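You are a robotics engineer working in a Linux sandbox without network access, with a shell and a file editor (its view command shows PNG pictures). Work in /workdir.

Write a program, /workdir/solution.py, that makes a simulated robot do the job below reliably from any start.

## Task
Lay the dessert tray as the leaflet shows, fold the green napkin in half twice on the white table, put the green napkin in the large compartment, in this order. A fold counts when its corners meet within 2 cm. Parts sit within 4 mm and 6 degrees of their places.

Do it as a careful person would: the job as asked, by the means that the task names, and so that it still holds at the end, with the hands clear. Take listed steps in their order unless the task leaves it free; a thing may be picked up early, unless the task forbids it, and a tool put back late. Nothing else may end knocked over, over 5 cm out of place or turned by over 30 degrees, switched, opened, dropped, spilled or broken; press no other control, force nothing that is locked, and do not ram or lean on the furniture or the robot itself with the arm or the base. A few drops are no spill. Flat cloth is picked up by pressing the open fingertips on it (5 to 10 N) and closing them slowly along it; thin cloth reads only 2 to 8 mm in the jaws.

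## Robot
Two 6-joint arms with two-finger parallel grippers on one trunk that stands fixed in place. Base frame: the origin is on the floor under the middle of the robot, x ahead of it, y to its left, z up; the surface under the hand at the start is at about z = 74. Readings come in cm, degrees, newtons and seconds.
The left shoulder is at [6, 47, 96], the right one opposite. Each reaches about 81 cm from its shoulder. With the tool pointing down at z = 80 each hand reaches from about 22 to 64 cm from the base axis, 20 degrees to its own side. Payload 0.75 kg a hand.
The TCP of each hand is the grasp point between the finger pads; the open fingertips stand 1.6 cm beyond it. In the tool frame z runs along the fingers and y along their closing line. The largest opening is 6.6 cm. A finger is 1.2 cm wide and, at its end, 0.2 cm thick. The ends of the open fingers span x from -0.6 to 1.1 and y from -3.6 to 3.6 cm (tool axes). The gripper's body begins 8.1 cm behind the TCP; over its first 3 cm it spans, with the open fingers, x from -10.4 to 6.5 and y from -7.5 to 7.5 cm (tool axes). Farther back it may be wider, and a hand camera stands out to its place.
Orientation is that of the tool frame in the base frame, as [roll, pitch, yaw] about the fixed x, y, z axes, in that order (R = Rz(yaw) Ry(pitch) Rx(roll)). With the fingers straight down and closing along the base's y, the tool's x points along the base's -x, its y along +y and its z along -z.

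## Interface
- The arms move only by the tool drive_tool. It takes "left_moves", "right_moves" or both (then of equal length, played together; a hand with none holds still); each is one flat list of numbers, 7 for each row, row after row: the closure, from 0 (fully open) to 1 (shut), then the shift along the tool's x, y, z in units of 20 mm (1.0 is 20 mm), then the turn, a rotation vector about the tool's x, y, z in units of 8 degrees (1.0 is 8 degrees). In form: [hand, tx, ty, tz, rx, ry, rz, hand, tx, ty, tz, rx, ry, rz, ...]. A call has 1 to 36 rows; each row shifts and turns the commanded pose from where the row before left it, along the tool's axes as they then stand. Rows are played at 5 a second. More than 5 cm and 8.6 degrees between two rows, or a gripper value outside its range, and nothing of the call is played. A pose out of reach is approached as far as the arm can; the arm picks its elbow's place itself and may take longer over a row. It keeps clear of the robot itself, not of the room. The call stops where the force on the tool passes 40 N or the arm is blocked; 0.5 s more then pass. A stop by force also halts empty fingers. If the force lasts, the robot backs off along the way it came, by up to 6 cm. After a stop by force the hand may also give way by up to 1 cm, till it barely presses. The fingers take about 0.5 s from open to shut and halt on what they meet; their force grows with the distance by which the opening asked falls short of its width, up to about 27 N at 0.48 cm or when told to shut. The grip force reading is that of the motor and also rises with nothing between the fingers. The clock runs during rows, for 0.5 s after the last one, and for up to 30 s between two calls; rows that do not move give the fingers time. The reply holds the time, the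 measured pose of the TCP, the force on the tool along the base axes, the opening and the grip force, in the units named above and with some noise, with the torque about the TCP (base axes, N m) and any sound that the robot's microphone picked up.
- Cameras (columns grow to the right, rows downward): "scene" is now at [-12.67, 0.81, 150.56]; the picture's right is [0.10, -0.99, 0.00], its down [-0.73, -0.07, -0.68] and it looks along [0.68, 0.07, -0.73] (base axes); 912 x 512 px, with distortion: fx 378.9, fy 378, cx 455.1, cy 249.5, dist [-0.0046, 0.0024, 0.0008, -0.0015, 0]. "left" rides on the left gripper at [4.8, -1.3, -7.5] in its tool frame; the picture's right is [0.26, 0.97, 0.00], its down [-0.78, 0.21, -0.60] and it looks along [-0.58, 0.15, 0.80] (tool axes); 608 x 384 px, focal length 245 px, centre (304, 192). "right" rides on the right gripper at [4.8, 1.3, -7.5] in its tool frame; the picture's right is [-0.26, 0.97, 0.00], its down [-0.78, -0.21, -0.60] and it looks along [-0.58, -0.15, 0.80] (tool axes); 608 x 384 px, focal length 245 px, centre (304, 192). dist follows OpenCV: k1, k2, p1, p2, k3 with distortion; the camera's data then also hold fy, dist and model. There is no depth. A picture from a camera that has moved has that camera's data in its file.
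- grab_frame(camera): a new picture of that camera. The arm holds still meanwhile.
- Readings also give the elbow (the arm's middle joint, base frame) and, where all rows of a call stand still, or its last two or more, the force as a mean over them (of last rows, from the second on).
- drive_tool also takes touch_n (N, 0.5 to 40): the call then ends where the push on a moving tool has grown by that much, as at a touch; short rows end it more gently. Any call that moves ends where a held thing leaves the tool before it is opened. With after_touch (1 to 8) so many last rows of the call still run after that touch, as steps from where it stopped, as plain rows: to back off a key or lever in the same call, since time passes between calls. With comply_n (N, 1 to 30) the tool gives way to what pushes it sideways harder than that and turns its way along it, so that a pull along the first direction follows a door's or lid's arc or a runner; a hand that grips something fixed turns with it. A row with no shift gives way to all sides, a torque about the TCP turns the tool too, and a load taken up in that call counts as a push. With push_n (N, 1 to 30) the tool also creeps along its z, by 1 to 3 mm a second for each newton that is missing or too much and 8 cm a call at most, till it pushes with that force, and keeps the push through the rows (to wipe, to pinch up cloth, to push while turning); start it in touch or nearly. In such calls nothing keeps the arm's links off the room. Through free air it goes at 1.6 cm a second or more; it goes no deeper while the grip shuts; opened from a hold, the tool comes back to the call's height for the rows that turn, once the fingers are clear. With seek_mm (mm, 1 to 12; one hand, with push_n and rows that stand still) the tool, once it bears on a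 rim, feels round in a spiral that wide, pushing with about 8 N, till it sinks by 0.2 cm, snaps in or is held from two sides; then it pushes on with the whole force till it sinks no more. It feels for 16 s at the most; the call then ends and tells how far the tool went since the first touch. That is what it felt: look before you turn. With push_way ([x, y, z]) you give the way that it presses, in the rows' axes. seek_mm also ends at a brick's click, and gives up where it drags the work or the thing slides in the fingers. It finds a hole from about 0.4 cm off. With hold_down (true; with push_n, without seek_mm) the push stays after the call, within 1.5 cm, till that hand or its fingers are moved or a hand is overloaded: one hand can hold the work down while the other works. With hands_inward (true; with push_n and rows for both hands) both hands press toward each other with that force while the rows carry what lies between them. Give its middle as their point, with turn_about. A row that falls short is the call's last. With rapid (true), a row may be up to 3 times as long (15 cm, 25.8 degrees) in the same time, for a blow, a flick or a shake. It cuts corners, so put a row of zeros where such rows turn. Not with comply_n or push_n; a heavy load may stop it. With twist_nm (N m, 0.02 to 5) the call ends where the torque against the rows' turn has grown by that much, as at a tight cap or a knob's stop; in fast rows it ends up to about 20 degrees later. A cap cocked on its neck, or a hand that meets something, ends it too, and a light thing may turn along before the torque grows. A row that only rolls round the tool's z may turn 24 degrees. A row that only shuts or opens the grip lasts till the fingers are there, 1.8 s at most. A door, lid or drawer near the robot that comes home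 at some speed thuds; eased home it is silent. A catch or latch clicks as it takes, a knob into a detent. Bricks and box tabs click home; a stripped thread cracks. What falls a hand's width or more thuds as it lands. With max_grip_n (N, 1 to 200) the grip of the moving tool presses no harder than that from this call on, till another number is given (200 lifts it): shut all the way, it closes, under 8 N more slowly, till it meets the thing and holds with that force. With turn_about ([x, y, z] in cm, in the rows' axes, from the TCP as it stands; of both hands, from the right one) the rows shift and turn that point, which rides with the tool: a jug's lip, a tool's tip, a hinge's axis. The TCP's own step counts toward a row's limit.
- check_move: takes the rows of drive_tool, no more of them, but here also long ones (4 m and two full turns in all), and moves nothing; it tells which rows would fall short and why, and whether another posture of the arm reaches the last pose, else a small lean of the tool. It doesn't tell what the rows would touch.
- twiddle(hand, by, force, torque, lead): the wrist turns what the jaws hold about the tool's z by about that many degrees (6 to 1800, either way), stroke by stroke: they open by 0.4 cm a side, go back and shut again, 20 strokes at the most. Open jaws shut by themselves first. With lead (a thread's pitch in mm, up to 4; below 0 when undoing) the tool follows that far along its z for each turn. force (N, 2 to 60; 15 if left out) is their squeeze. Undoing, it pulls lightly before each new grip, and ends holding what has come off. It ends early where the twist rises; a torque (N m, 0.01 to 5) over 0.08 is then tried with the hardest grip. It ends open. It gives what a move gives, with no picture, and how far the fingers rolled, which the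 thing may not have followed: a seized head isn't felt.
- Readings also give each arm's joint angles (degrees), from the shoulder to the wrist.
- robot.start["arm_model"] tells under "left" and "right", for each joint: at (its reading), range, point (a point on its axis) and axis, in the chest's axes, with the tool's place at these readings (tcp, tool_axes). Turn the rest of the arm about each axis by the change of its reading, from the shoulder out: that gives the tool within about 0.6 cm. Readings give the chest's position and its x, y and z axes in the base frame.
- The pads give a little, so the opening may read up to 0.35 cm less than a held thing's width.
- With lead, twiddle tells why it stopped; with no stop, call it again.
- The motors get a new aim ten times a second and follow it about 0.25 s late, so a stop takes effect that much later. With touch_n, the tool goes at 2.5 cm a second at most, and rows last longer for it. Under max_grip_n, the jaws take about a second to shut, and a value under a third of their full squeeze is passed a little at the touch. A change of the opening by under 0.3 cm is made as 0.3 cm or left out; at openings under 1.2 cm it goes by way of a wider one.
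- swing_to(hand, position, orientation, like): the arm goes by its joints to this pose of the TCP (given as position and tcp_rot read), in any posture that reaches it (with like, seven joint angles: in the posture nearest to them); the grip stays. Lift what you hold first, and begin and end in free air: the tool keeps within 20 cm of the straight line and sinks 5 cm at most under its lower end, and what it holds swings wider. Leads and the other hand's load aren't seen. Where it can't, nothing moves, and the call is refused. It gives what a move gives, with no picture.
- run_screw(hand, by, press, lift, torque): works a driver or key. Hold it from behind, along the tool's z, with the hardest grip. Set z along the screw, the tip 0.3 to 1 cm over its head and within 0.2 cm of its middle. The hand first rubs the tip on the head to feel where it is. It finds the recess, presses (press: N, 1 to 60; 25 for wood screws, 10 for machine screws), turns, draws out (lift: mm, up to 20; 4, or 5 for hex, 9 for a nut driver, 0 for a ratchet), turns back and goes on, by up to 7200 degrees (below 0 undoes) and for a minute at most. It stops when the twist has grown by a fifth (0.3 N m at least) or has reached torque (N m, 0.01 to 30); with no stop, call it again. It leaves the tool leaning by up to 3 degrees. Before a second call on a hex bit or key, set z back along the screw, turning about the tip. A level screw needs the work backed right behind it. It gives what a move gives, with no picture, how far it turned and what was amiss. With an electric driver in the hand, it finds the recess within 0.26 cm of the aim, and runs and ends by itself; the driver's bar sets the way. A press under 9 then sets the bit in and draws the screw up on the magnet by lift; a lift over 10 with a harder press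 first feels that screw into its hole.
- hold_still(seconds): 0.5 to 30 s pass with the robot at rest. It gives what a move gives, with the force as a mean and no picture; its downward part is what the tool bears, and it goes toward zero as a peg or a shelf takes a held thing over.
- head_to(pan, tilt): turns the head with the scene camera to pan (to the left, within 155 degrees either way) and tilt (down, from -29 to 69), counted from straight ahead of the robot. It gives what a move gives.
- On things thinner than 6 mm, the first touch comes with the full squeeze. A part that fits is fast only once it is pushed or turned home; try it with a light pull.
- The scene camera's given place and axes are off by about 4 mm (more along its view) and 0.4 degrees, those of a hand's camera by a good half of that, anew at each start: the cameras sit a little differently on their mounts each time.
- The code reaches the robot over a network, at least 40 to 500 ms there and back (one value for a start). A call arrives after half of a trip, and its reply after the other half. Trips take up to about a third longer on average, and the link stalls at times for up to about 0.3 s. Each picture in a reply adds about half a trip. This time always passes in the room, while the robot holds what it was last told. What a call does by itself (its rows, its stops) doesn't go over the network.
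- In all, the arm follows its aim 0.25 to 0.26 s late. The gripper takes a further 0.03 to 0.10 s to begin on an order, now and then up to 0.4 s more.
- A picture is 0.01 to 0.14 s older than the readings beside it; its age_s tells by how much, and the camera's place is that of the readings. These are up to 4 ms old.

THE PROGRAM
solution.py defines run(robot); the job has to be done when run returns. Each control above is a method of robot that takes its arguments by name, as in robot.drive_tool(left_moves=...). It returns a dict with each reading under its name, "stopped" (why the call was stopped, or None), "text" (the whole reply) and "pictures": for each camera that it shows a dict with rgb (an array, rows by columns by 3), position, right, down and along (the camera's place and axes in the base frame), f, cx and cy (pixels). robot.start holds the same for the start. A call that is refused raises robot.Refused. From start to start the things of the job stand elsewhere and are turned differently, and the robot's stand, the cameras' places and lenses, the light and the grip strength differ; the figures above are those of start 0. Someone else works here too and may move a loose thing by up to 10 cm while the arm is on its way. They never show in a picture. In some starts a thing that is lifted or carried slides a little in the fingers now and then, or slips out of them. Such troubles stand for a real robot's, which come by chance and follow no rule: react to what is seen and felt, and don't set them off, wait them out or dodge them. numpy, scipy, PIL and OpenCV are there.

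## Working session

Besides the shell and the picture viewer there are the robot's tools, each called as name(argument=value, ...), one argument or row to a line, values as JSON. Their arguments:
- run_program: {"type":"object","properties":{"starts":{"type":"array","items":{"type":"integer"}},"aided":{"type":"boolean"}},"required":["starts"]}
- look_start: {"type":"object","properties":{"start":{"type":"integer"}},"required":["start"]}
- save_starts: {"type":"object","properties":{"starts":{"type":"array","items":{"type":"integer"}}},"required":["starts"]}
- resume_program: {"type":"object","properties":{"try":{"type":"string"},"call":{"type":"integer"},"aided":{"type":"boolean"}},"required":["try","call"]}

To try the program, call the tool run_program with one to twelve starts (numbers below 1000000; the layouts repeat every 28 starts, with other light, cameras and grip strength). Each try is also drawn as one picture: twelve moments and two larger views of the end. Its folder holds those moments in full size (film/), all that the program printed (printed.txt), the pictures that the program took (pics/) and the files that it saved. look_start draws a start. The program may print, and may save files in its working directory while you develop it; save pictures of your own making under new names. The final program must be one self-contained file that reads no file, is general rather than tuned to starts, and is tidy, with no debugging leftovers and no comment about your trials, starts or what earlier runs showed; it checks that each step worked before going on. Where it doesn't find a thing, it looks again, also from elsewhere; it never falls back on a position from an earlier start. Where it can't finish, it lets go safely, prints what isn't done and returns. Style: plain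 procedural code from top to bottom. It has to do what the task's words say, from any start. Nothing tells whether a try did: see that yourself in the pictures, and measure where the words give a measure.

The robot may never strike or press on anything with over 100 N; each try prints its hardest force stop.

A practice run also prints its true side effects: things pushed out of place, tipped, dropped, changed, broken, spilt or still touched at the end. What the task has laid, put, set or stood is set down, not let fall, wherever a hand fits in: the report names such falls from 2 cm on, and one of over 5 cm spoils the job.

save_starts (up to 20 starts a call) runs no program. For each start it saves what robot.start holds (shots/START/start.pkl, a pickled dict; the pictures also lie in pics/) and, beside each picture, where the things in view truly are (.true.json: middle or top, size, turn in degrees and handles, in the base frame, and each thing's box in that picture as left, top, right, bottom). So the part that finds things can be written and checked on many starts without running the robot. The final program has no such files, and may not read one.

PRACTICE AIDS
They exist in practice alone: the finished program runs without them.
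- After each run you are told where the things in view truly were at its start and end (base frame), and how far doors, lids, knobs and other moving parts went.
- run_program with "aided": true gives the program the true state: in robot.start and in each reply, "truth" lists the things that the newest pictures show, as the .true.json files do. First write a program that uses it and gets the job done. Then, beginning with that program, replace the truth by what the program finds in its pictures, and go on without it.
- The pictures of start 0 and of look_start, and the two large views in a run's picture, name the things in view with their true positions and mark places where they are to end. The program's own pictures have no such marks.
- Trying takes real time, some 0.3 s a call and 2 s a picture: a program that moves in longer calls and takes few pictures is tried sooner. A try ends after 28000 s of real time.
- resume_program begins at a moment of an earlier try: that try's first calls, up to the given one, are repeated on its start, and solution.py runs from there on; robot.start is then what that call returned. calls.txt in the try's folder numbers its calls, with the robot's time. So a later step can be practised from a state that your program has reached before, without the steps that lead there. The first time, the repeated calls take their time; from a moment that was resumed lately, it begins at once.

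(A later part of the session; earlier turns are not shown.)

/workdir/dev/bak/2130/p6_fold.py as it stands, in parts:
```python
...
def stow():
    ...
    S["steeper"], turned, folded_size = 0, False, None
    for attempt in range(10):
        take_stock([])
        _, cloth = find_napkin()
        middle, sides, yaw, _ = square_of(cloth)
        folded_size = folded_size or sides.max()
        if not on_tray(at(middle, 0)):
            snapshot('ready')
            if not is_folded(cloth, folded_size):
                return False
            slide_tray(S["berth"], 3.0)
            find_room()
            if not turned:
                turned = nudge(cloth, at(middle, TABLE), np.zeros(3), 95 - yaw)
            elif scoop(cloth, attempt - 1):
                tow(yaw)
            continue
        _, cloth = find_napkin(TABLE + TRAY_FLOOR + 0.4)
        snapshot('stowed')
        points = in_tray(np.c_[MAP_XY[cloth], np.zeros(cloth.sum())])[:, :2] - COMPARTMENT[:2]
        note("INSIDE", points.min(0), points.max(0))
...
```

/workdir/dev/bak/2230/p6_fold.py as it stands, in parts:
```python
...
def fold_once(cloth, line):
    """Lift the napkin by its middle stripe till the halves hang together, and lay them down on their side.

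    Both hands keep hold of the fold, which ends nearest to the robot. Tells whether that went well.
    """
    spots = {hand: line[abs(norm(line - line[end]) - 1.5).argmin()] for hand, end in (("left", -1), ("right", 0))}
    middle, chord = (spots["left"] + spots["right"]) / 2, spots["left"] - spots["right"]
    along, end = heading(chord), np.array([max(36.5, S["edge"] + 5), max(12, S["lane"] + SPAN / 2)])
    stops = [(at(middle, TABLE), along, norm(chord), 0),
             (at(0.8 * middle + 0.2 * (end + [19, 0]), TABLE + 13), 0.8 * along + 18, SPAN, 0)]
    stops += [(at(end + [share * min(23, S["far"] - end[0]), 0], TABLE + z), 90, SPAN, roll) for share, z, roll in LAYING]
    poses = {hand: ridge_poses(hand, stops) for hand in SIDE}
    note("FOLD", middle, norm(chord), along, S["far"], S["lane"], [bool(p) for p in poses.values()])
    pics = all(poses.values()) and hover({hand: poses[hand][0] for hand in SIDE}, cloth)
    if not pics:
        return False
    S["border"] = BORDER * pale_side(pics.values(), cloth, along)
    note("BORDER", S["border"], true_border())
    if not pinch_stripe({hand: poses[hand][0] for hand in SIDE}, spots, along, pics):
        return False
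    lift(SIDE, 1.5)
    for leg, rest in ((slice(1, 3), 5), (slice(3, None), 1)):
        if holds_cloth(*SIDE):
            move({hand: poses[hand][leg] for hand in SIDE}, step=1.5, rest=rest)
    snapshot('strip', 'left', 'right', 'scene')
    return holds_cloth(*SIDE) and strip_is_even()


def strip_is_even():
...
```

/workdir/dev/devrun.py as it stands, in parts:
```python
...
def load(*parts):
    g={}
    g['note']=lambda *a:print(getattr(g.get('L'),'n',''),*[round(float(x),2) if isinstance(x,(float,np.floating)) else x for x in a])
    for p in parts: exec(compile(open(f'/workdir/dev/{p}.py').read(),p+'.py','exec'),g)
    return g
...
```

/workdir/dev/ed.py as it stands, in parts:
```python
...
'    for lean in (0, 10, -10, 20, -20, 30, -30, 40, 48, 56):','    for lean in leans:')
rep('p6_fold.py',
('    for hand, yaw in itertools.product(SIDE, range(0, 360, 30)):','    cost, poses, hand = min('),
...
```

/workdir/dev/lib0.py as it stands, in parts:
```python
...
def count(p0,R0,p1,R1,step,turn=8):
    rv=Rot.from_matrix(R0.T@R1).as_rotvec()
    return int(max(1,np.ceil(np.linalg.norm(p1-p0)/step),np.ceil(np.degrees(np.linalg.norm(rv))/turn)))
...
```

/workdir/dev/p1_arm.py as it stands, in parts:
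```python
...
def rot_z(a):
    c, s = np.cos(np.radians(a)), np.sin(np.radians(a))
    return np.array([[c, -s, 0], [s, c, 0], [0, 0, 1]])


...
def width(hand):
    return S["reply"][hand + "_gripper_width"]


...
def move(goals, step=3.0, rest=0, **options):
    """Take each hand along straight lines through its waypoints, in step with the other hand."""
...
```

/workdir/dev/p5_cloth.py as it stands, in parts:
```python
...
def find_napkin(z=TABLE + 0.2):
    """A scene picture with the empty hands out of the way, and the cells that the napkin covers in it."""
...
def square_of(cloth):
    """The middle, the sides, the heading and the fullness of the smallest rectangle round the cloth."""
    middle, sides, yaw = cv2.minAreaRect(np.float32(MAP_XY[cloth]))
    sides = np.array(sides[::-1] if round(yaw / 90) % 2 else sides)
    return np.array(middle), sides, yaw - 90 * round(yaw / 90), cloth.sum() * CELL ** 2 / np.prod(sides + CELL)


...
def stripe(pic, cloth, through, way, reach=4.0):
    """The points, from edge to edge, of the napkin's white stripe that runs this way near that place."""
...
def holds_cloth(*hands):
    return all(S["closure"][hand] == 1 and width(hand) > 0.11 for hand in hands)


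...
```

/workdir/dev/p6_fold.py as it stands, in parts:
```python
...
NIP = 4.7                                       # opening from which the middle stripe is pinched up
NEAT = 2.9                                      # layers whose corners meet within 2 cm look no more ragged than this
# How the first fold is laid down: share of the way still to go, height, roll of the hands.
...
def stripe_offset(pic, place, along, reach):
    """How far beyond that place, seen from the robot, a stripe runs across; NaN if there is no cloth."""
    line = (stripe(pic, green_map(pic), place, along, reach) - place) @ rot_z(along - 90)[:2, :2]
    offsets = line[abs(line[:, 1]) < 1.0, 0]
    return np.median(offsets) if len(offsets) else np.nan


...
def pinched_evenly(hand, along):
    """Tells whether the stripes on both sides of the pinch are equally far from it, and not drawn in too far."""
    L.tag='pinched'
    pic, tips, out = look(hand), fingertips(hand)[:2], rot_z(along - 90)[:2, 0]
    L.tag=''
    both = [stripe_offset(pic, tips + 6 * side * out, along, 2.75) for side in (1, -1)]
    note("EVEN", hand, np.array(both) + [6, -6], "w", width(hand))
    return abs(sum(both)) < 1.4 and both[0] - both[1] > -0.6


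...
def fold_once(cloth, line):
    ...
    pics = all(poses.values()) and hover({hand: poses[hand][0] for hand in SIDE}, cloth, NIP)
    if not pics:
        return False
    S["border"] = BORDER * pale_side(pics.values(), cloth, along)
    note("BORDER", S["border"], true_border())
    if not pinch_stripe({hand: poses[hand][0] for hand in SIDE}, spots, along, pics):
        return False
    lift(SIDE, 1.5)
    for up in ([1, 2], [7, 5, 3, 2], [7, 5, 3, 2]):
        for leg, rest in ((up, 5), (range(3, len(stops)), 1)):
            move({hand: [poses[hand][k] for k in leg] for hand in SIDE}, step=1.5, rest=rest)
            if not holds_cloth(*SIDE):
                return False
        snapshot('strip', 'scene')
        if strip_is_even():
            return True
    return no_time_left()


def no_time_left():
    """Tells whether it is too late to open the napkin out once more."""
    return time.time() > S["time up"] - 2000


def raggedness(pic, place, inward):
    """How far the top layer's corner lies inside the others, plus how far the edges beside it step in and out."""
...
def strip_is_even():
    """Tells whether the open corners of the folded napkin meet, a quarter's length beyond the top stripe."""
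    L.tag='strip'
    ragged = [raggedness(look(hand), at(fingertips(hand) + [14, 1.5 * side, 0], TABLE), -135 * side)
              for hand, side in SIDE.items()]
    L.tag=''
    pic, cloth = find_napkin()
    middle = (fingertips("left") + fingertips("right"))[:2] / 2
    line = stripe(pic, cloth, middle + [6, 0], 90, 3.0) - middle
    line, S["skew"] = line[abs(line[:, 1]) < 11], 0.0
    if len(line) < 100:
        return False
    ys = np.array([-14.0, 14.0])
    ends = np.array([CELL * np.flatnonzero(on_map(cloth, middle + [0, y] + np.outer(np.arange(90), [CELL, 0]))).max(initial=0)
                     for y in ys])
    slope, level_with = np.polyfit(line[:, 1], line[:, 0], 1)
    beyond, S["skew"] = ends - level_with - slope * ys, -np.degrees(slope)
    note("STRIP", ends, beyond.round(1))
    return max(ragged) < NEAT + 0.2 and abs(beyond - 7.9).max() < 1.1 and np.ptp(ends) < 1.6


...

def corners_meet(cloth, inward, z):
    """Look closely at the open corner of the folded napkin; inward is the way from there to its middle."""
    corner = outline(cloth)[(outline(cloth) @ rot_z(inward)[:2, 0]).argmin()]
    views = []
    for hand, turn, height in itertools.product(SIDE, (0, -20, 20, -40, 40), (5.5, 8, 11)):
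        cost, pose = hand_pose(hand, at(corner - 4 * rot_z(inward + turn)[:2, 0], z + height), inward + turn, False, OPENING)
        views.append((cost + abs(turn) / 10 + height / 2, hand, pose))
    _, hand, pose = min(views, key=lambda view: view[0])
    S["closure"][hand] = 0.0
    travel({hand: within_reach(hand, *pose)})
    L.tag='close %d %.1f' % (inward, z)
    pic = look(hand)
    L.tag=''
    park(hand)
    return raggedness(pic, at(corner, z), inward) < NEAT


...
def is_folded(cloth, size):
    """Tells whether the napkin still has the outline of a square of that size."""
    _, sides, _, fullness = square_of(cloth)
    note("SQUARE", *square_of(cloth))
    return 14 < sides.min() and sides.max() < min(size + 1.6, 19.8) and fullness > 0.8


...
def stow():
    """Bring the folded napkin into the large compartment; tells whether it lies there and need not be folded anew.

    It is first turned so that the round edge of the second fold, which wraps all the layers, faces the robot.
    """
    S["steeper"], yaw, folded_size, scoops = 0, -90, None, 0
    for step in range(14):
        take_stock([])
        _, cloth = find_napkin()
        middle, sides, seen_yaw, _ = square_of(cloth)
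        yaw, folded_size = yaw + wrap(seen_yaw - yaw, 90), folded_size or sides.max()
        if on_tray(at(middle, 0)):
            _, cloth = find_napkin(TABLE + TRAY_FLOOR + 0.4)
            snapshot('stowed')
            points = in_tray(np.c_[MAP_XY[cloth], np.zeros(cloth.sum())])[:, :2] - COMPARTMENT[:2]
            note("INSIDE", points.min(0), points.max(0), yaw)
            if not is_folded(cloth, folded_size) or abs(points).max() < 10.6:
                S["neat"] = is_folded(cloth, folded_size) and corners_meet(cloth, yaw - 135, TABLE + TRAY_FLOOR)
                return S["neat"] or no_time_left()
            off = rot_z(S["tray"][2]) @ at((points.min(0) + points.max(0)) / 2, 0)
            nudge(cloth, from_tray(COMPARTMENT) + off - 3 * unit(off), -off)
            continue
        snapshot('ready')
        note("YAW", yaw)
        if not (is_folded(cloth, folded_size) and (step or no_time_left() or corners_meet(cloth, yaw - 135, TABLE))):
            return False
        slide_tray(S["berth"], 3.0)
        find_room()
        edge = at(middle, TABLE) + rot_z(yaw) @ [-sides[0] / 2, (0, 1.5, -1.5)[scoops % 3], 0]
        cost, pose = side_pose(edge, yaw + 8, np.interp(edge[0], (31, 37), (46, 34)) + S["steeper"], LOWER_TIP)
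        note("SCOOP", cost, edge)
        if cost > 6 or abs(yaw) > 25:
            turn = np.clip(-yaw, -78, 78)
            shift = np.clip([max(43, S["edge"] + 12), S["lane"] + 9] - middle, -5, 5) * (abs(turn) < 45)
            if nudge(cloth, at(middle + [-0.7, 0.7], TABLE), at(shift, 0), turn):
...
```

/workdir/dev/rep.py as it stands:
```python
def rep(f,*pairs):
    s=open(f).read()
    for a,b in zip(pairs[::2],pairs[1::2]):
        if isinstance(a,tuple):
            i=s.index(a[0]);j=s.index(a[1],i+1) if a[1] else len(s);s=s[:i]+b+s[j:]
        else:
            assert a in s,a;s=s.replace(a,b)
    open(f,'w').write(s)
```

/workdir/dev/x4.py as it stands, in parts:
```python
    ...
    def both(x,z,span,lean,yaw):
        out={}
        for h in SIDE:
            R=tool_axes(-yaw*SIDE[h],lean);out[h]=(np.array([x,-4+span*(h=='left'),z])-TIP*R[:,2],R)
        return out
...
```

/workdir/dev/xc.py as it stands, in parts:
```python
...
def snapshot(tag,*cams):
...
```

View /workdir/dev/a.png

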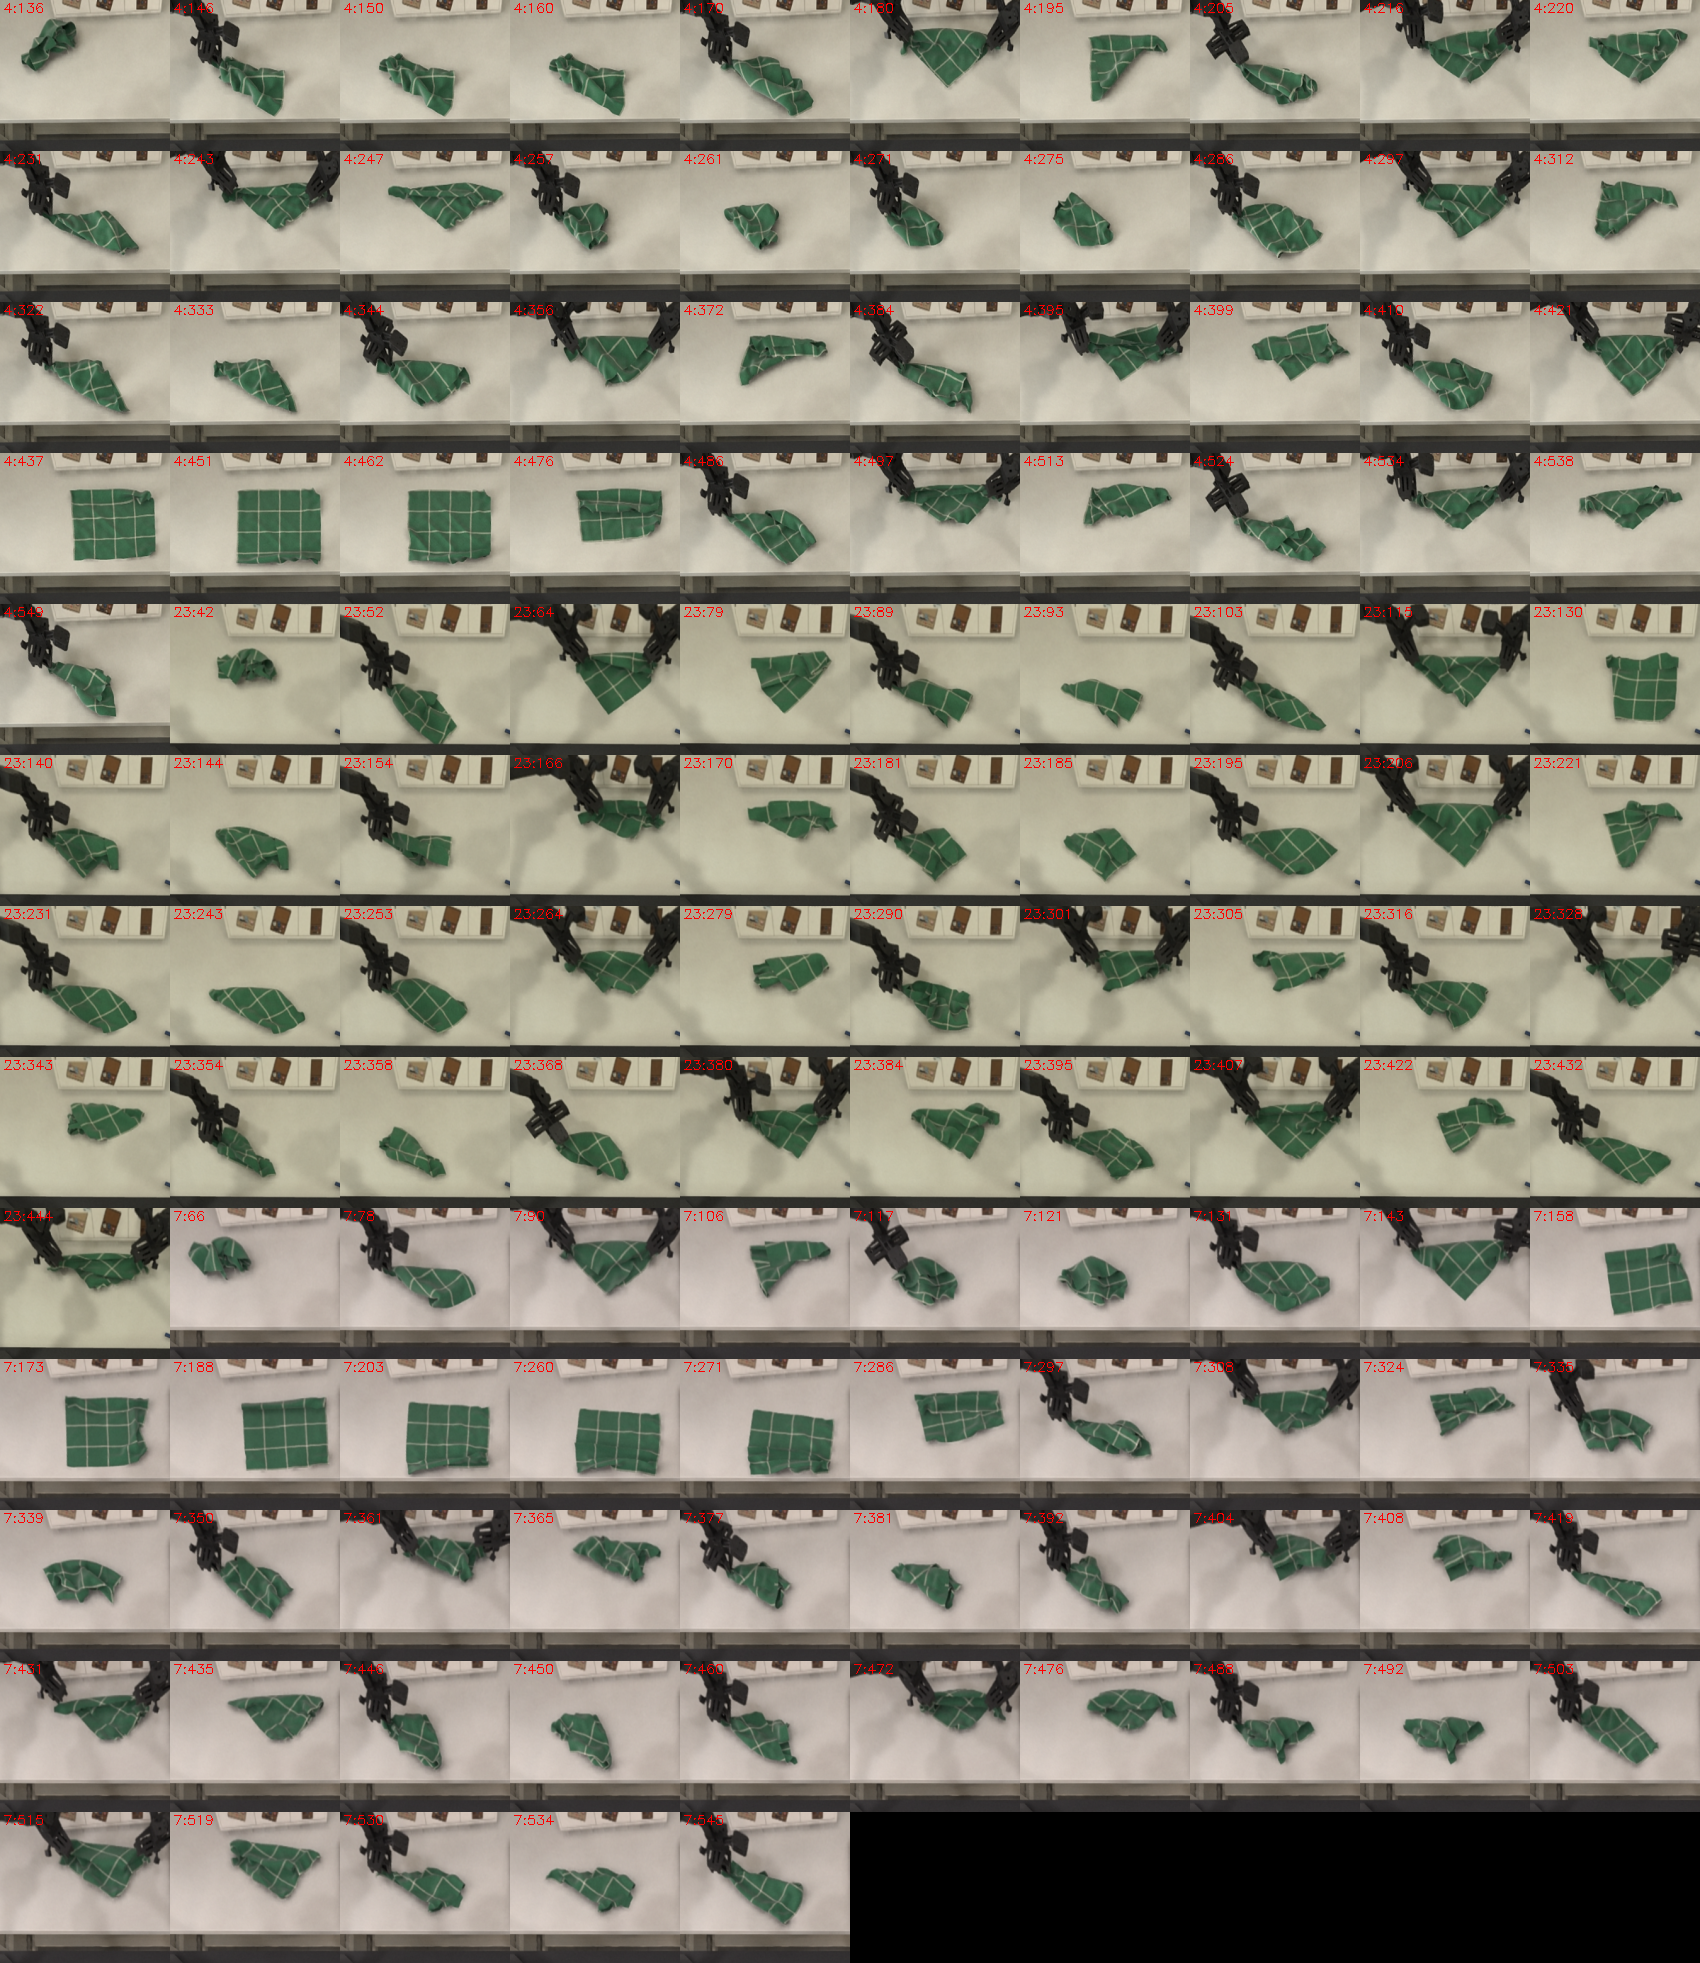

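```bash
cd /workdir/dev; cat p5_cloth.py
```

```text
# ---------------------------------------------------------------- seeing the napkin

SIZE = 33.4                                     # of the napkin
PINCH = 5.4                                     # opening from which cloth is pinched up
MARGIN = 1.0                                    # of cloth round each fingertip
PRESS = 0.4                                     # aiming so far under the table presses with 5 to 10 N
NEAREST = 28.0                                  # any nearer, a pinching hand would meet the robot's base
PATIENCE = 20000                                # seconds on the wall clock after which the napkin is not spread out again
HAND_BODY = hand_points(0)[48:]
ANY_TURN = (0, 15, -15, 30, -30, 45, -45, 180, 150, -150)      # of the left hand from a corner's bisector
ALONG_SIDE = (-45,)                             # the jaws close along the napkin's side edge
SPAN = 30.0                                     # between hands that hold the napkin at both sides
DRAPE = [(0, 29), (0.05, 26.3), (0.23, 25), (0.43, 22), (0.65, 16), (0.87, 8), (1, 1.5)]    # share of the way, height
OPEN_ENOUGH = (0.52, 0.64, 0.7, 0.7, 0.72, 0.72, 0.72, 2)      # share of the napkin that must show to lay it afresh


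def green_map(pic, z=TABLE + 0.2):
    green = from_above(pic, pic["green"] * (pic["fingers"] == 0), z) > 0.12
    return cv2.morphologyEx(np.uint8(green), cv2.MORPH_CLOSE, disc(0.75)) > 0


def largest(mask):
    labels = ndimage.label(mask)[0]
    return labels == 1 + np.bincount(labels.ravel(), minlength=2)[1:].argmax()


def cloth_map(pic, z=TABLE + 0.2):
    """The cells of the table that the napkin covers in this picture."""
    return ndimage.binary_fill_holes(largest(green_map(pic, z)))


def find_napkin(z=TABLE + 0.2):
    """A scene picture with the empty hands out of the way, and the cells that the napkin covers in it."""
    park(*[hand for hand in SIDE if not holds_cloth(hand)])
    for pan in (0.0, 25.0, -25.0):
        turn_head(pan)
        L.tag='state'
        pic = look("scene")
        L.tag=''
        cloth = cloth_map(pic, z)
        if area(cloth) > 0.02:
            return pic, cloth
    raise Unfinished("the napkin is nowhere to be seen")


def outline(cloth):
    """Points round the cloth, a cell apart."""
    rings = cv2.findContours(np.uint8(cloth), cv2.RETR_EXTERNAL, cv2.CHAIN_APPROX_NONE)[0]
    ring = MAP_ORIGIN + CELL * max(rings, key=len)[:, 0, ::-1]
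    ring = ndimage.gaussian_filter1d(ring, 1.2, axis=0, mode="wrap")
    length = np.cumsum(norm(ring - np.roll(ring, 1, 0)))
    return np.stack([np.interp(np.arange(0, length[-1], CELL), length, c, period=length[-1]) for c in ring.T], 1)


def corners_of(ring):
    """The outline's corners: place, way inward, and how far each is from being sharp and square."""
    soft = ndimage.uniform_filter1d(ring, 5, axis=0, mode="wrap")
    a, b = np.roll(soft, 5, 0), np.roll(soft, -5, 0)
    u, v = unit(np.roll(soft, 14, 0) - a), unit(np.roll(soft, -14, 0) - b)
    angle = np.degrees(np.arctan2(cross(u, v), np.sum(u * v, 1))) * np.sign(-cross(ring, np.roll(ring, -1, 0)).sum()) % 360
    bend = norm(np.roll(ring, 10, 0) + np.roll(ring, -10, 0) - 2 * ring) * (angle < 150)
    found = []
    for k in np.flatnonzero((bend == ndimage.maximum_filter1d(bend, 17, mode="wrap")) & (bend > 1.5)):
        place = a[k] + u[k] * np.clip(cross(b[k] - a[k], v[k]) / cross(u[k], v[k]), -2, 0)
        found.append({"place": place, "inward": unit(u[k] + v[k]), "angle": angle[k], "index": k,
                      "blunt": norm(ring - place).min()})
    return found


def area(cloth):
    """How much of the table the napkin covers, as a share of its own size."""
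    return cloth.sum() * (CELL / SIZE) ** 2


def square_of(cloth):
    """The middle, the sides, the heading and the fullness of the smallest rectangle round the cloth."""
    middle, sides, yaw = cv2.minAreaRect(np.float32(MAP_XY[cloth]))
    sides = np.array(sides[::-1] if round(yaw / 90) % 2 else sides)
    return np.array(middle), sides, yaw - 90 * round(yaw / 90), cloth.sum() * CELL ** 2 / np.prod(sides + CELL)


def sharp_corner(cloth, signs):
    """Where the two edges beside this corner of the cloth would meet, and how far its tip is from there."""
    middle, sides, yaw, _ = square_of(cloth)
    F = rot_z(yaw)[:2, :2]
    inward = sides / 2 - (outline(cloth) - middle) @ F * signs
    edges = [inward[(abs(inward[:, 1 - k] - 5.5) < 2.5) & (inward[:, k] < 6), k] for k in (0, 1)]
    meeting = np.array([np.median(edge) if len(edge) else 6.0 for edge in edges])
    return middle + F @ ((sides / 2 - meeting) * signs), norm(inward[inward.sum(1).argmin()] - meeting - 0.2)


def stripe(pic, cloth, through, way, reach=4.0):
    """The points, from edge to edge, of the napkin's white stripe that runs this way near that place."""
    F, aside, along = rot_z(way)[:2, :2], np.arange(-reach - 0.75, reach + 0.8, CELL), np.arange(-22, 22, 2 * CELL)
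    points = through + np.stack(np.meshgrid(along, aside, indexing="ij"), -1) @ F.T
    pale = np.log(0.06 + sample(pic["rgb"][..., 0], project(pic, np.dstack([points, np.full(points.shape[:2], TABLE + 0.3)]))))
    points = points[:, 3:-3]
    score = np.clip(pale[:, 3:-3] - np.maximum(pale[:, :-6], pale[:, 6:]), 0, 0.4) * on_map(cloth, points)
    jump = 0.03 * (np.arange(score.shape[1])[:, None] - np.arange(score.shape[1])) ** 2
    for k in range(1, len(score)):
        score[k] += (score[k - 1] - jump).max(1)
    path = [score[-1].argmax()]
    for row in score[-2::-1]:
        path.append((row - jump[path[-1]]).argmax())
    line = ndimage.zoom(ndimage.gaussian_filter1d(points[np.arange(len(path)), path[::-1]], 1.5, axis=0), (4, 1), order=1)
    return line[on_map(cloth, line)]


def middle_stripe(pic, cloth):
    """The stripe across the middle of the napkin, if that lies flat enough, with its far corners sharp."""
    _, sides, yaw, fullness = square_of(cloth)
    (left, right), blunt = zip(*[sharp_corner(cloth, (1, side)) for side in (1, -1)])
    note("FLAT", sides, yaw, fullness, norm(left - right), np.array(blunt))
    if sides[0] < 25.5 or fullness < 0.82 or abs(yaw) > 15 or max(*blunt, SIZE - 1.1 - norm(left - right)) > S["tolerance"]:
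        return None
    along = heading(left - right)
    out = rot_z(along - 90)[:2, 0]
    lines = [stripe(pic, cloth, (left + right) / 2 - k * SIZE / 4 * out, along, 2.75) for k in (1, 2)]
    if min(len(line) for line in lines) < 200:
        return None
    chord = lines[1][-1] - lines[1][0]
    spacing = -np.diff([ends @ out for ends in [np.array([right, left])] + [line[[14, -15]] for line in lines]], axis=0)
    note("STRIPE", norm(chord), np.ptp(cross(lines[1], unit(chord))), heading(chord), spacing.ravel())
    straight = norm(chord) > 31.2 and np.ptp(cross(lines[1], unit(chord))) < 1.2
    return lines[1] if straight and abs(spacing - 8.1).max() < 1.2 else None


# ---------------------------------------------------------------- handling cloth

def fingertips(hand):
    p, R = tcp(hand)
    return p + R @ TIPS


def holds_cloth(*hands):
    return all(S["closure"][hand] == 1 and width(hand) > 0.11 for hand in hands)


def hand_pose(hand, place, yaw, level_tips=False, opening=0.0, leans=(0, 10, -10, 20, -20, 30, -30, 40, 48, 56)):
    """The cost and the pose of the most upright hand whose fingertips are at that place."""
    options = []
    for lean in leans:
        R = tool_axes(yaw, lean, None if level_tips else bearing(hand, place))
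        p = place - R @ TIPS + 0.47 * abs(R[2, 0]) * UP
        body, spare = p + hand_points(opening)[12:] @ R.T, ease(hand, p, R)
        blocked = spare < 0 or (body[:, 2] < on_map(S["relief"], body)).any()
        options.append(((lean / 30) ** 2 + 4 * np.exp(-spare / 10) + 1000 * blocked, (p, R)))
    return min(options, key=lambda option: option[0])


def plan_pinch(hand, cloth, corner, turns):
    """The cost, spot and yaw of the pinch nearest to a corner that has both fingertips well on the cloth."""
    depth = CELL * ndimage.distance_transform_edt(cloth)
    spots = MAP_XY[(norm(MAP_XY - corner["place"]) < 9) & (depth > MARGIN) & (MAP_XY[..., 0] > NEAREST)]
    plans = [(1000, None, None)]
    for turn in turns:
        yaw = heading(corner["inward"]) + SIDE[hand] * turn
        tip = PINCH / 2 * rot_z(yaw)[:2, 1]
        good = spots[np.minimum(on_map(depth, spots + tip), on_map(depth, spots - tip)) > MARGIN]
        if len(good):
            spot = good[norm(good - corner["place"]).argmin()]
            cost = hand_pose(hand, at(spot, TABLE), yaw, True, OPENING)[0]
            plans.append((cost + norm(spot - corner["place"]) / 2 + min(abs(turn) / 45, 2), spot, yaw))
    return min(plans, key=lambda plan: plan[0])


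def hover(poses, cloth, opening=PINCH):
    """Bring the open hands over their poses; returns their pictures, or None if the napkin lies otherwise now."""
    for hand in poses:
        S["closure"][hand] = 1 - opening / OPENING
    travel({hand: within_reach(hand, p + 4.5 * UP - R[:, 2], R) for hand, (p, R) in poses.items()}, alone=False)
    L.tag='above'
    pics = {hand: look(hand) for hand in poses}
    L.tag=''
    for hand, pic in pics.items():
        tips = poses[hand][0] + poses[hand][1] @ TIPS
        shown = (from_above(pic, pic["fingers"], tips[2], 1) == 0) & (norm(MAP_XY - tips[:2]) < 12)
        differ = (green_map(pic, tips[2] + 0.2) != cloth) & shown
        note("differ", CELL * ndimage.distance_transform_edt(differ).max())
        if cv2.erode(np.uint8(differ), disc(2.75)).any():
            return None
    return pics


def press_on(poses, exact=False):
    """Press the fingertips on the cloth."""
    move({hand: [(p + (1.2 if exact else 0.8) * UP, R)] for hand, (p, R) in poses.items()}, step=1.2, rest=1)
    for hand, (p, R) in poses.items() if exact else []:
        settle(hand, p + 0.7 * UP, -UP, within=0.1, press=1.4)
    free = {hand: S["reply"][hand + "_force"][2] for hand in poses}
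    move({hand: [(p - PRESS * UP, R)] for hand, (p, R) in poses.items()}, step=0.5, rest=1)
    for _ in range(2):
        light = [hand for hand in poses if S["reply"][hand + "_force"][2] - free[hand] < 5]
        if light:
            drive({hand: [np.r_[S["closure"][hand], -0.2 * UP @ poses[hand][1], 0, 0, 0]] for hand in light})
    [note("press", hand, "lean", int(np.degrees(np.arcsin(-R[2, 0]))), "f", S["reply"][hand + "_force"][2] - free[hand], (fingertips(hand) - p - R @ TIPS) @ rot_z(heading(-R[:, 0]))) for hand, (p, R) in poses.items()]


def sweep_jaws(hands, opening, shift, count):
    """Work the jaws while the hands shift."""
    closure, rows = 1 - opening / OPENING, {}
    for hand in hands:
        step = shift / count @ tcp(hand)[1] / 2
        rows[hand] = [np.r_[c, step, 0, 0, 0] for c in np.linspace(S["closure"][hand], closure, count + 1)[1:]]
        rows[hand] += [[closure, 0, 0, 0, 0, 0, 0]] * 2
        S["closure"][hand] = closure
    drive(rows)


def lift(hands, height):
    move({hand: [(tcp(hand)[0] + height * UP, tcp(hand)[1])] for hand in hands}, step=1.2)


def pinch(poses):
    """Press the open fingertips on the cloth and close them along it; tells whether it is held."""
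    press_on(poses)
    if set_jaws(poses, 0, 4):
        set_jaws(poses, 0)
    lift(poses, 2.4)
    return holds_cloth(*poses)


def take_corners(cloth, corners, turns):
    """Pinch up a corner with each of these hands; tells whether they are held."""
    poses = {}
    for hand, corner in corners.items():
        cost, spot, yaw = plan_pinch(hand, cloth, corner, turns)
        if cost >= 1000:
            return False
        S["twist"][hand] = wrap(yaw - heading(corner["inward"]))
        poses[hand] = hand_pose(hand, at(spot, TABLE), yaw, True, OPENING)[1]
    return bool(hover(poses, cloth)) and pinch(poses)


def hands_apart():
    return norm(fingertips("left") - fingertips("right"))


def let_go(*hands):
    """Lower what these hands hold to the table, open them and lift them clear."""
    high = [hand for hand in hands if holds_cloth(hand) and fingertips(hand)[2] > TABLE + 4]
    if high:
        guide([{hand: (at(np.maximum(fingertips(hand)[:2], [S["edge"] + 16, S["lane"] + 8]), z), heading(-tcp(hand)[1][:, 0]))
                for hand in high} for z in (fingertips(high[0])[2], TABLE + 3.5)])
    set_jaws(hands, PINCH, 3)
    move({hand: [within_reach(hand, tcp(hand)[0] + 5 * UP - 2 * tcp(hand)[1][:, 2], tcp(hand)[1])] for hand in hands}, step=1.5)


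def guide(stops, step=2.0, rest=1):
    """Take the fingertips through places; each stop gives a hand's place and yaw. Tells whether the cloth got there."""
    routes = {hand: [hand_pose(hand, *stop[hand])[1] for stop in stops] for hand in stops[0]}
    move({hand: way(hand, *route[0]) + route[1:] for hand, route in routes.items()}, step, rest)
    return holds_cloth(*routes) and all(norm(tcp(hand)[0] - routes[hand][-1][0]) < 5 for hand in routes)


def find_room():
    """Note the y at which the right hand can work clear of the tray, and how far out both hands can go."""
    S["relief"] = cv2.dilate(relief(without=NAPKIN), disc(1.5))
    rows = (MAP_XY[:, 0, 0] > S["edge"] + 2) & (MAP_XY[:, 0, 0] < S["edge"] + 30)
    taken = (S["relief"][rows] > TABLE).any(0) & (MAP_XY[0, :, 1] < 0)
    S["lane"] = max(MAP_XY[0, taken, 1].max(initial=-99) + 6.5, -6.0)
    S["far"] = min(60, 45.5 + before_leaflet(np.linspace([50, -10], [50, 30])).min())


def trail():
    """Let the napkin hang from the left hand, then draw it out along the table, so that a corner trails."""
    start, out = np.array([S["edge"] + 7, S["lane"] + 2]), rot_z(68)[:2, 0]
    yaw = -100 + S["twist"]["left"]
    return (guide([{"left": (at(fingertips("left"), TABLE + 16), heading(-tcp("left")[1][:, 0]))}], 3.5, 0)
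            and guide([{"left": (at(start + 6 * out, TABLE + 42), yaw)}], 3.5, 3)
            and guide([{"left": (at(start + far * out, TABLE + z), yaw)} for far, z in ((0, 39), (17, 22), (35, 3), (38, 1))], 2.5))


def abreast(x, z, span):
    """A stop with both hands side by side, z above the table."""
    return {hand: (np.array([x, S["lane"] + span * (hand == "left"), TABLE + z]), -45 * SIDE[hand] + S["twist"][hand])
            for hand in SIDE}


def hang_and_lay(span, inward=False, release=True):
    """Lift the napkin with both hands, hold it taut and lay it down, away from the robot or toward it.

    The edge that hung free comes to lie flat: nearest if it is laid outward, farthest if it is laid inward.
    """
    if inward:
        first, last = min(S["edge"] + 37, S["far"] + 2), S["edge"] + 5.5
    else:
        first, last = S["edge"] + 0.5, min(S["edge"] + 31, S["far"] - 1)
    lifted = {hand: (at(fingertips(hand), TABLE + 16), heading(-tcp(hand)[1][:, 0])) for hand in SIDE}
    laid = (guide([lifted], 3.0, 0) and guide([abreast(first + (last - first) / 8, 33, span)], 3.0, 3)
            and guide([abreast(first + share * (last - first), z, span) for share, z in DRAPE], 2.5))
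    S["laid inward"] = laid and inward
    if laid and release:
        set_jaws(SIDE, PINCH, 2)
        guide([abreast(last + (-1 if inward else 2), 6, span)], 1.5, 0)
    return laid


def fetch(cloth):
    """Bring the napkin to the middle of the table with the hand that reaches it better."""
    depth = CELL * ndimage.distance_transform_edt(cloth)
    spots = [at(spot, TABLE + TRAY_FLOOR * on_tray(at(spot, 0))) for spot in MAP_XY[depth > min(3.5, 0.7 * depth.max())]]
    plans = [(*hand_pose(hand, spot, bearing(hand, spot), True, OPENING), hand)
             for hand in SIDE for spot in spots[::1 + len(spots) // 40]]
    cost, pose, hand = min(plans, key=lambda plan: plan[0])
    if cost >= 1000:
        raise Unfinished("the napkin is out of reach")
    if hover({hand: pose}, cloth) and pinch({hand: pose}):
        there = np.array([S["edge"] + 16, 14.0 - 4 * SIDE[hand]])
        guide([{hand: (at(place, TABLE + z), bearing(hand, place))}
               for place, z in ((fingertips(hand), 14), (at(pose[0], 0) * [0.9, 1, 1], 38), (there, 38), (there, 4))], 3.0)
    let_go(hand)


def take_next_corner(cloth, corners, shortest):
    """With the napkin held, take a further corner and lay the napkin down by both; tells whether that went well.

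    The right hand takes the corner farthest from the left one; then the left hand changes to a corner next to that.
    """
    both = holds_cloth(*SIDE)
    hand, other, turns = ("left", "right", ALONG_SIDE) if both else ("right", "left", ANY_TURN)
    costs = []
    for corner in corners:
        far = norm(corner["place"] - fingertips(other)[:2])
        costs.append((abs(far - 28) if both else -far) / 2 + abs(corner["angle"] - 90) / 10 + 2 * corner["blunt"]
                     + plan_pinch(hand, cloth, corner, turns)[0] / 2 + 1000 * (far < (21 if both else shortest)))
    if not holds_cloth(other) or min(costs, default=100) >= 100 or area(cloth) > 0.52:
        return False
    if both:
        let_go(hand)
    return (take_corners(cloth, {hand: corners[np.argmin(costs)]}, turns)
            and hang_and_lay(min(hands_apart() + 4, 27.5) if both else min(hands_apart() + 2.5, 37), release=both))


def lay_afresh(cloth, passes):
    """Take the two nearest corners and lay the napkin down anew; tells whether they were fit for that."""
    ring = outline(cloth)
    near = {hand: {"place": ring[(ring @ [1, -SIDE[hand]]).argmin()], "inward": unit(np.array([1, -SIDE[hand]]))}
            for hand in SIDE}
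    apart = norm(near["left"]["place"] - near["right"]["place"])
    if (not 24 < apart < 36 or area(cloth) < max(OPEN_ENOUGH[passes] - 0.15 * (apart > 30), OPEN_ENOUGH[0])
            or any(plan_pinch(hand, cloth, near[hand], ALONG_SIDE)[0] > 100 for hand in SIDE)):
        return False
    inward = apart > 31.0 and not S["laid inward"]
    note("PASS", apart, inward)
    if not (take_corners(cloth, near, ALONG_SIDE) and hang_and_lay(np.interp(hands_apart(), (23, 29.7), (26, SPAN)), inward)):
        let_go(*SIDE)
    return True


def take_tip(cloth, corners, away_from):
    """Take the napkin with the left hand by a tip, far from that place if one is given, and trail it.

    A square corner is preferred: a pinch on a narrow tip would lock the pleats that run into it.
    """
    ring = outline(cloth)
    tips = corners + [{"place": p, "inward": unit(ring.mean(0) - p), "angle": 140} for p in ring[::20]]
    away_from, weight = (ring.mean(0), 0.4) if away_from is None else (away_from, 1.5)
    costs = [plan_pinch("left", cloth, tip, ANY_TURN)[0] + max(abs(tip["angle"] - 95) - 15, 0) / 5
             - weight * norm(tip["place"] - away_from) for tip in tips]
    if min(costs) > 100:
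        fetch(cloth)
    elif not (take_corners(cloth, {"left": tips[np.argmin(costs)]}, ANY_TURN) and trail()):
        let_go("left")


def spread_out(anew):
    """Open the napkin out till it lies flat; returns the cells that it covers and its middle stripe."""
    passes, last_hold, shortest = 0, None, 30
    while time.time() < S["time up"]:
        held = [hand for hand in SIDE if holds_cloth(hand)]
        pic, cloth = find_napkin()
        corners = [corner for corner in corners_of(outline(cloth))
                   if all(norm(corner["place"] - fingertips(hand)[:2]) > 12 for hand in held)]
        note("STATE", S["reply"]["t"], held, area(cloth), [(c['place'].round().tolist(), int(c['angle'])) for c in corners])
        line = middle_stripe(pic, cloth) if S["laid inward"] and not anew and area(cloth) > 0.7 else None
        if line is not None:
            return cloth, line
        if held:
            last_hold = fingertips(held[0])[:2] if len(held) == 1 else np.array([150.0, 12.0])
            went_well = take_next_corner(cloth, corners, shortest)
            last_hold, shortest = None if went_well else last_hold, 30 if went_well or len(held) == 2 else 24.5
            if not went_well:
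                let_go(*SIDE)
        elif lay_afresh(cloth, passes):
            passes, S["tolerance"] = passes + 1, min(S["tolerance"] + 0.2 * S["laid inward"], 1.8)
        else:
            passes = 0
            take_tip(cloth, corners, last_hold)
        anew = False
    raise Unfinished("the napkin could not be spread out")
```

```bash
cd /workdir/dev; mkdir -p bak/2357; cp p?_*.py bak/2357/; cat > e1.py <<'EOF'
from rep import rep
rep('p6_fold.py',
'''    for up in ([1, 2], [7, 5, 3, 2], [7, 5, 3, 2]):
        for leg, rest in ((up, 5), (range(3, len(stops)), 1)):
            move({hand: [poses[hand][k] for k in leg] for hand in SIDE}, step=1.5, rest=rest)
            if not holds_cloth(*SIDE):
                return False
        snapshot('strip', 'scene')
        if strip_is_even():
            return True
    return no_time_left()
''','''    for leg, rest in ((slice(1, 3), 5), (slice(3, None), 1)):
        move({hand: poses[hand][leg] for hand in SIDE}, step=1.5, rest=rest)
        if not holds_cloth(*SIDE):
            return False
    snapshot('strip', 'scene')
    return strip_is_even() or no_time_left()
''',
'''    """Tells whether the stripes on both sides of the pinch are equally far from it, and not drawn in too far."""''',
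'''    """Tells by the stripes on both sides of the pinch whether it has drawn in as much cloth from either."""''',
'''    both = [stripe_offset(pic, tips + 6 * side * out, along, 2.75) for side in (1, -1)]
    note("EVEN", hand, np.array(both) + [6, -6], "w", width(hand))
    return abs(sum(both)) < 1.4 and both[0] - both[1] > -0.6
''','''    far, near = [6 + side * stripe_offset(pic, tips + 6 * side * out, along, 2.75) for side in (1, -1)]
    note("EVEN", hand, far, near, "w", width(hand))
    return 5.7 < far < 7.6 and near < 7.7       # a turned-up near edge can make that stripe look nearer
''',
'''def corners_meet(cloth, inward, z):
    """Look closely at the open corner of the folded napkin; inward is the way from there to its middle."""''',
'''def lies_smooth(pic, cloth):
    """Tells whether the top layer's stripe runs straight; a corner that is tucked in beneath makes it wavy."""
    middle, _, yaw, _ = square_of(cloth)
    along, aside = ((stripe(pic, cloth, middle, yaw + 90, 2.5) - middle) @ rot_z(yaw + 90)[:2, :2])[8:-8].T
    note("WAVY", np.ptp(aside - np.polyval(np.polyfit(along, aside, 1), along)))
    return np.ptp(aside - np.polyval(np.polyfit(along, aside, 1), along)) < 0.6


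def corners_meet(cloth, inward, z, within=NEAT):
    """Look closely at the open corner of the folded napkin; inward is the way from there to its middle."""''',
'''    return raggedness(pic, at(corner, z), inward) < NEAT
''','''    return raggedness(pic, at(corner, z), inward) < within
''',
'NEAT = 2.9 ','NEAT = 3.1 ',
'max(ragged) < NEAT + 0.2 and','max(ragged) < NEAT and',
'''        _, cloth = find_napkin()
        middle, sides, seen_yaw, _ = square_of(cloth)''','''        pic, cloth = find_napkin()
        middle, sides, seen_yaw, _ = square_of(cloth)''',
'''        if not (is_folded(cloth, folded_size) and (step or no_time_left() or corners_meet(cloth, yaw - 135, TABLE))):
            return False
''','''        if not is_folded(cloth, folded_size):
            return False
        if not (step or no_time_left() or lies_smooth(pic, cloth) and corners_meet(cloth, yaw - 135, TABLE, NEAT + 0.8)):
            return False
''')
rep('p5_cloth.py','if sides[0] < 25.5 or','if sides[0] < 26.5 or')
EOF
python e1.py; cat devrun.py | head -70; cat util.py | head -30; cat cy.py; head -c 600 ../runs/064_start4/calls.txt; nproc
```

```text
"""dev-only wrapper: logs every call"""
import pickle,time,cv2,sys,traceback,numpy as np
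np.set_printoptions(precision=2,suppress=True,linewidth=220)
class Logged:
    def __init__(s,robot):
        s.robot=robot;s.start=robot.start;s.Refused=robot.Refused;s.log=[];s.last=robot.start;s.t0=time.time();s.truth={};s.n=0;s.S={};s.tag=''
        s.truth.update({t['name']:t for t in robot.start.get('truth') or []})
    def __getattr__(s,name):
        def call(**k):
            if time.time()-s.t0>s.limit: raise TimeoutError('dev time limit')
            r=getattr(s.robot,name)(**k);s.n+=1
            s.truth.update({t['name']:t for t in r.get('truth') or []})
            who='>'.join(f.name for f in traceback.extract_stack()[-5:-1])
            if name=='grab_frame':
                q=dict(r['pictures'][k['camera']]);q['rgb']=cv2.imencode('.png',q['rgb'])[1];q['n']=s.n;q['who']=who
                q['S']=pickle.dumps({a:b for a,b in s.S.items() if a not in('robot','reply')})
                s.log.append(('pic',k['camera'],s.tag,q,{a:b for a,b in s.last.items() if a!='pictures'},list(s.truth.values())))
            else:
                if 'left_position' in r: s.last=r
                s.log.append((name,k,who,{a:b for a,b in r.items() if a!='pictures'},s.n))
                if r.get('stopped') and 'touch_n' not in k: print('  STOP',s.n,who,r['stopped'][:150])
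                if 'out of reach' in r.get('text',''): print('  SHORT',s.n,who,[l for l in r['text'].split('\n') if 'out of reach' in l][0].replace('out of reach, approached as far as the arm can','')[:150])
            return r
        return call
    def save(s):
        pickle.dump(s.log,open('log.pkl','wb'));print('real',round(time.time()-s.t0))
def load(*parts):
    g={}
    g['note']=lambda *a:print(getattr(g.get('L'),'n',''),*[round(float(x),2) if isinstance(x,(float,np.floating)) else x for x in a])
    for p in parts: exec(compile(open(f'/workdir/dev/{p}.py').read(),p+'.py','exec'),g)
    return g
def go(robot,parts,main,limit=600):
    g=load(*parts);L=Logged(robot);L.S=g['S'];L.limit=limit;g['L']=L
    out=sys.stdout;sys.stdout=open('out.txt','w',buffering=1)
    try: g[main](L)
    except Exception: traceback.print_exc(file=sys.stdout);print(traceback.format_exc()[-120:],file=out)
    finally: L.save();sys.stdout=out
import pickle,cv2,numpy as np,glob
from mont import mont
from truth import truth
def pics(run,cam=None,tag=None):
    out=[]
    for e in pickle.load(open(f'/workdir/runs/{run}/log.pkl','rb')):
        if e[0]=='pic' and (cam is None or e[1]==cam) and (tag is None or str(e[2]).startswith(tag)):
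            q=dict(e[3]);q['rgb']=cv2.imdecode(q['rgb'],1);q['cam']=e[1];q['tag']=e[2];q['r']=e[4];q['truth']={t['name']:t for t in e[5] or []};out.append(q)
    return out
def bgr(p): return np.ascontiguousarray(p['rgb'][...,::-1])
np.set_printoptions(precision=2,suppress=True,linewidth=200)
from cs import *
G['note']=lambda *a:0
for kind,g,name,pic,place,inward in pickle.load(open('/tmp/cor.pkl','rb')):
    print(f"{name} {g:.1f}->{raggedness(pic,place,inward):.1f}",end=' | ')
1 4.7 s drive_tool
2 5.9 s head_to
3 6.1 s grab_frame
4 11.0 s drive_tool
5 16.7 s drive_tool
6 18.2 s drive_tool
7 23.6 s drive_tool
8 24.9 s drive_tool
9 29.3 s drive_tool
10 34.0 s drive_tool
11 35.7 s drive_tool
12 36.7 s drive_tool
13 40.1 s drive_tool
14 41.6 s drive_tool
15 49.6 s drive_tool
16 57.4 s drive_tool
17 58.3 s drive_tool
18 63.0 s drive_tool
19 65.2 s drive_tool
20 66.3 s drive_tool
21 71.8 s drive_tool
22 73.0 s drive_tool
23 79.2 s drive_tool
24 81.2 s drive_tool
25 82.3 s drive_tool
26 87.8 s drive_tool
27 89.0 s drive_tool
28 95.2 s drive_tool
29 97.0 s drive_tool
30 98.2
```

```bash
cd /workdir/dev; cat > tri.py <<'EOF'
import cv2,numpy as np,sys,pickle,devrun,glob,re
from multiprocessing import Pool
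def one(d):
    g=devrun.load('p1_arm','p2_see','p3_parts','p4_lay','p5_cloth');S=g['S']
    try: log=pickle.load(open(d+'/log.pkl','rb'))
    except Exception: return []
    txt=open(d+'/out.txt').read().split('\n')
    st={int(l.split()[0]):l for l in txt if ' STATE ' in l}
    pr=[(int(l.split()[0]),float(l.split(' f ')[1].split()[0])) for l in txt if ' press left' in l]
    idx=[i for i,e in enumerate(log) if e[0]=='pic' and e[3]['n'] in st and e[2]=='state']
    def top(e):
        p=dict(e[3]);p['rgb']=cv2.imdecode(p['rgb'],1);S.update(pickle.loads(p['S']));S['reply']=e[4]
        px=g['project'](p,np.dstack([g['MAP_XY'],np.full(g['MAP_XY'].shape[:2],74.2)])[10:250,235:505]).astype(np.float32)
        return np.ascontiguousarray(cv2.remap(p['rgb'],px[...,0],px[...,1],1)[::-1,::-1,::-1])
    out=[]
    for a,b in zip(idx,idx[1:]):
        la,lb=st[log[a][3]['n']],st[log[b][3]['n']]
        ar=lambda l:float(re.search(r'\] ([\d.]+) \[',l).group(1))
        held=re.search(r'\[(.*?)\]',la).group(1).count("'")//2
        lifts=[e for e in log[a:b] if e[0]=='drive_tool' and 'pinch>lift' in e[2]]
        hang=[e for e in log[a:b] if e[0]=='drive_tool' and ('hang_and_lay>guide' in e[2] or 'trail>guide' in e[2])]
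        ab=[e for e in log[a:b] if e[0]=='pic' and e[2]=='above']
        out.append(dict(run=d.split('/')[-1],n=log[a][3]['n'],held=held,a0=ar(la),a1=ar(lb),t=log[b][4]['t']-log[a][4]['t'],
          w=[(e[3]['left_gripper_width'],e[3]['right_gripper_width']) for e in lifts+hang],f=[f for n,f in pr if log[a][3]['n']<n<log[b][3]['n']],
          im0=top(log[a]),im1=top(log[b]),above=ab[0][3]['rgb'] if ab and held==2 else None,tips=[(e[3]['left_position'],e[3]['right_position']) for e in lifts[:1]],la=la))
    return out
if __name__=='__main__':
    ds=sorted(glob.glob('/workdir/runs/06[1-4]_*'))
    with Pool(4) as P: R=sum(P.map(one,ds),[])
    pickle.dump(R,open('/tmp/tri.pkl','wb'));print(len(ds),len(R))
    T=[r for r in R if r['held']==2]
    print('triangles',len(T),'pinched',sum(len(r['w'])>2 for r in T))
    T=[r for r in T if len(r['w'])>2]
    print(' | '.join(f"{r['w'][0][0]:.2f} {r['w'][2][0]:.2f} a{r['a0']:.2f}>{r['a1']:.2f}" for r in sorted(T,key=lambda r:r['w'][0][0])))
EOF
time timeout 200 python tri.py; nproc
```

```text
2
multiprocessing.pool.RemoteTraceback: 
"""
Traceback (most recent call last):
  File "/workdir/dev/tri.py", line 25, in one
    im0=top(log[a]),im1=top(log[b]),above=ab[0][3]['rgb'] if ab and held==2 else None,tips=[(e[3]['left_position'],e[3]['right_position']) for e in lifts[:1]],la=la))
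        ~~~^^^^^^^^
  File "/workdir/dev/tri.py", line 13, in top
    px=g['project'](p,np.dstack([g['MAP_XY'],np.full(g['MAP_XY'].shape[:2],74.2)])[10:250,235:505]).astype(np.float32)
       ~~~~~~~~~~~~^^^^^^^^^^^^^^^^^^^^^^^^^^^^^^^^^^^^^^^^^^^^^^^^^^^^^^^^^^^^^^^^^^^^^^^^^^^^^^^^
  File "p2_see.py", line 69, in project
    place, axes = pic["eye"] if view is None else view
                  ~~~^^^^^^^
KeyError: 'eye'
"""

The above exception was the direct cause of the following exception:

Traceback (most recent call last):
  File "/workdir/dev/tri.py", line 29, in <module>
    with Pool(4) as P: R=sum(P.map(one,ds),[])
                             ~~~~~^^^^^^^^
KeyError: 'eye'

real	0m4.148s
user	0m4.493s
sys	0m2.529s
```

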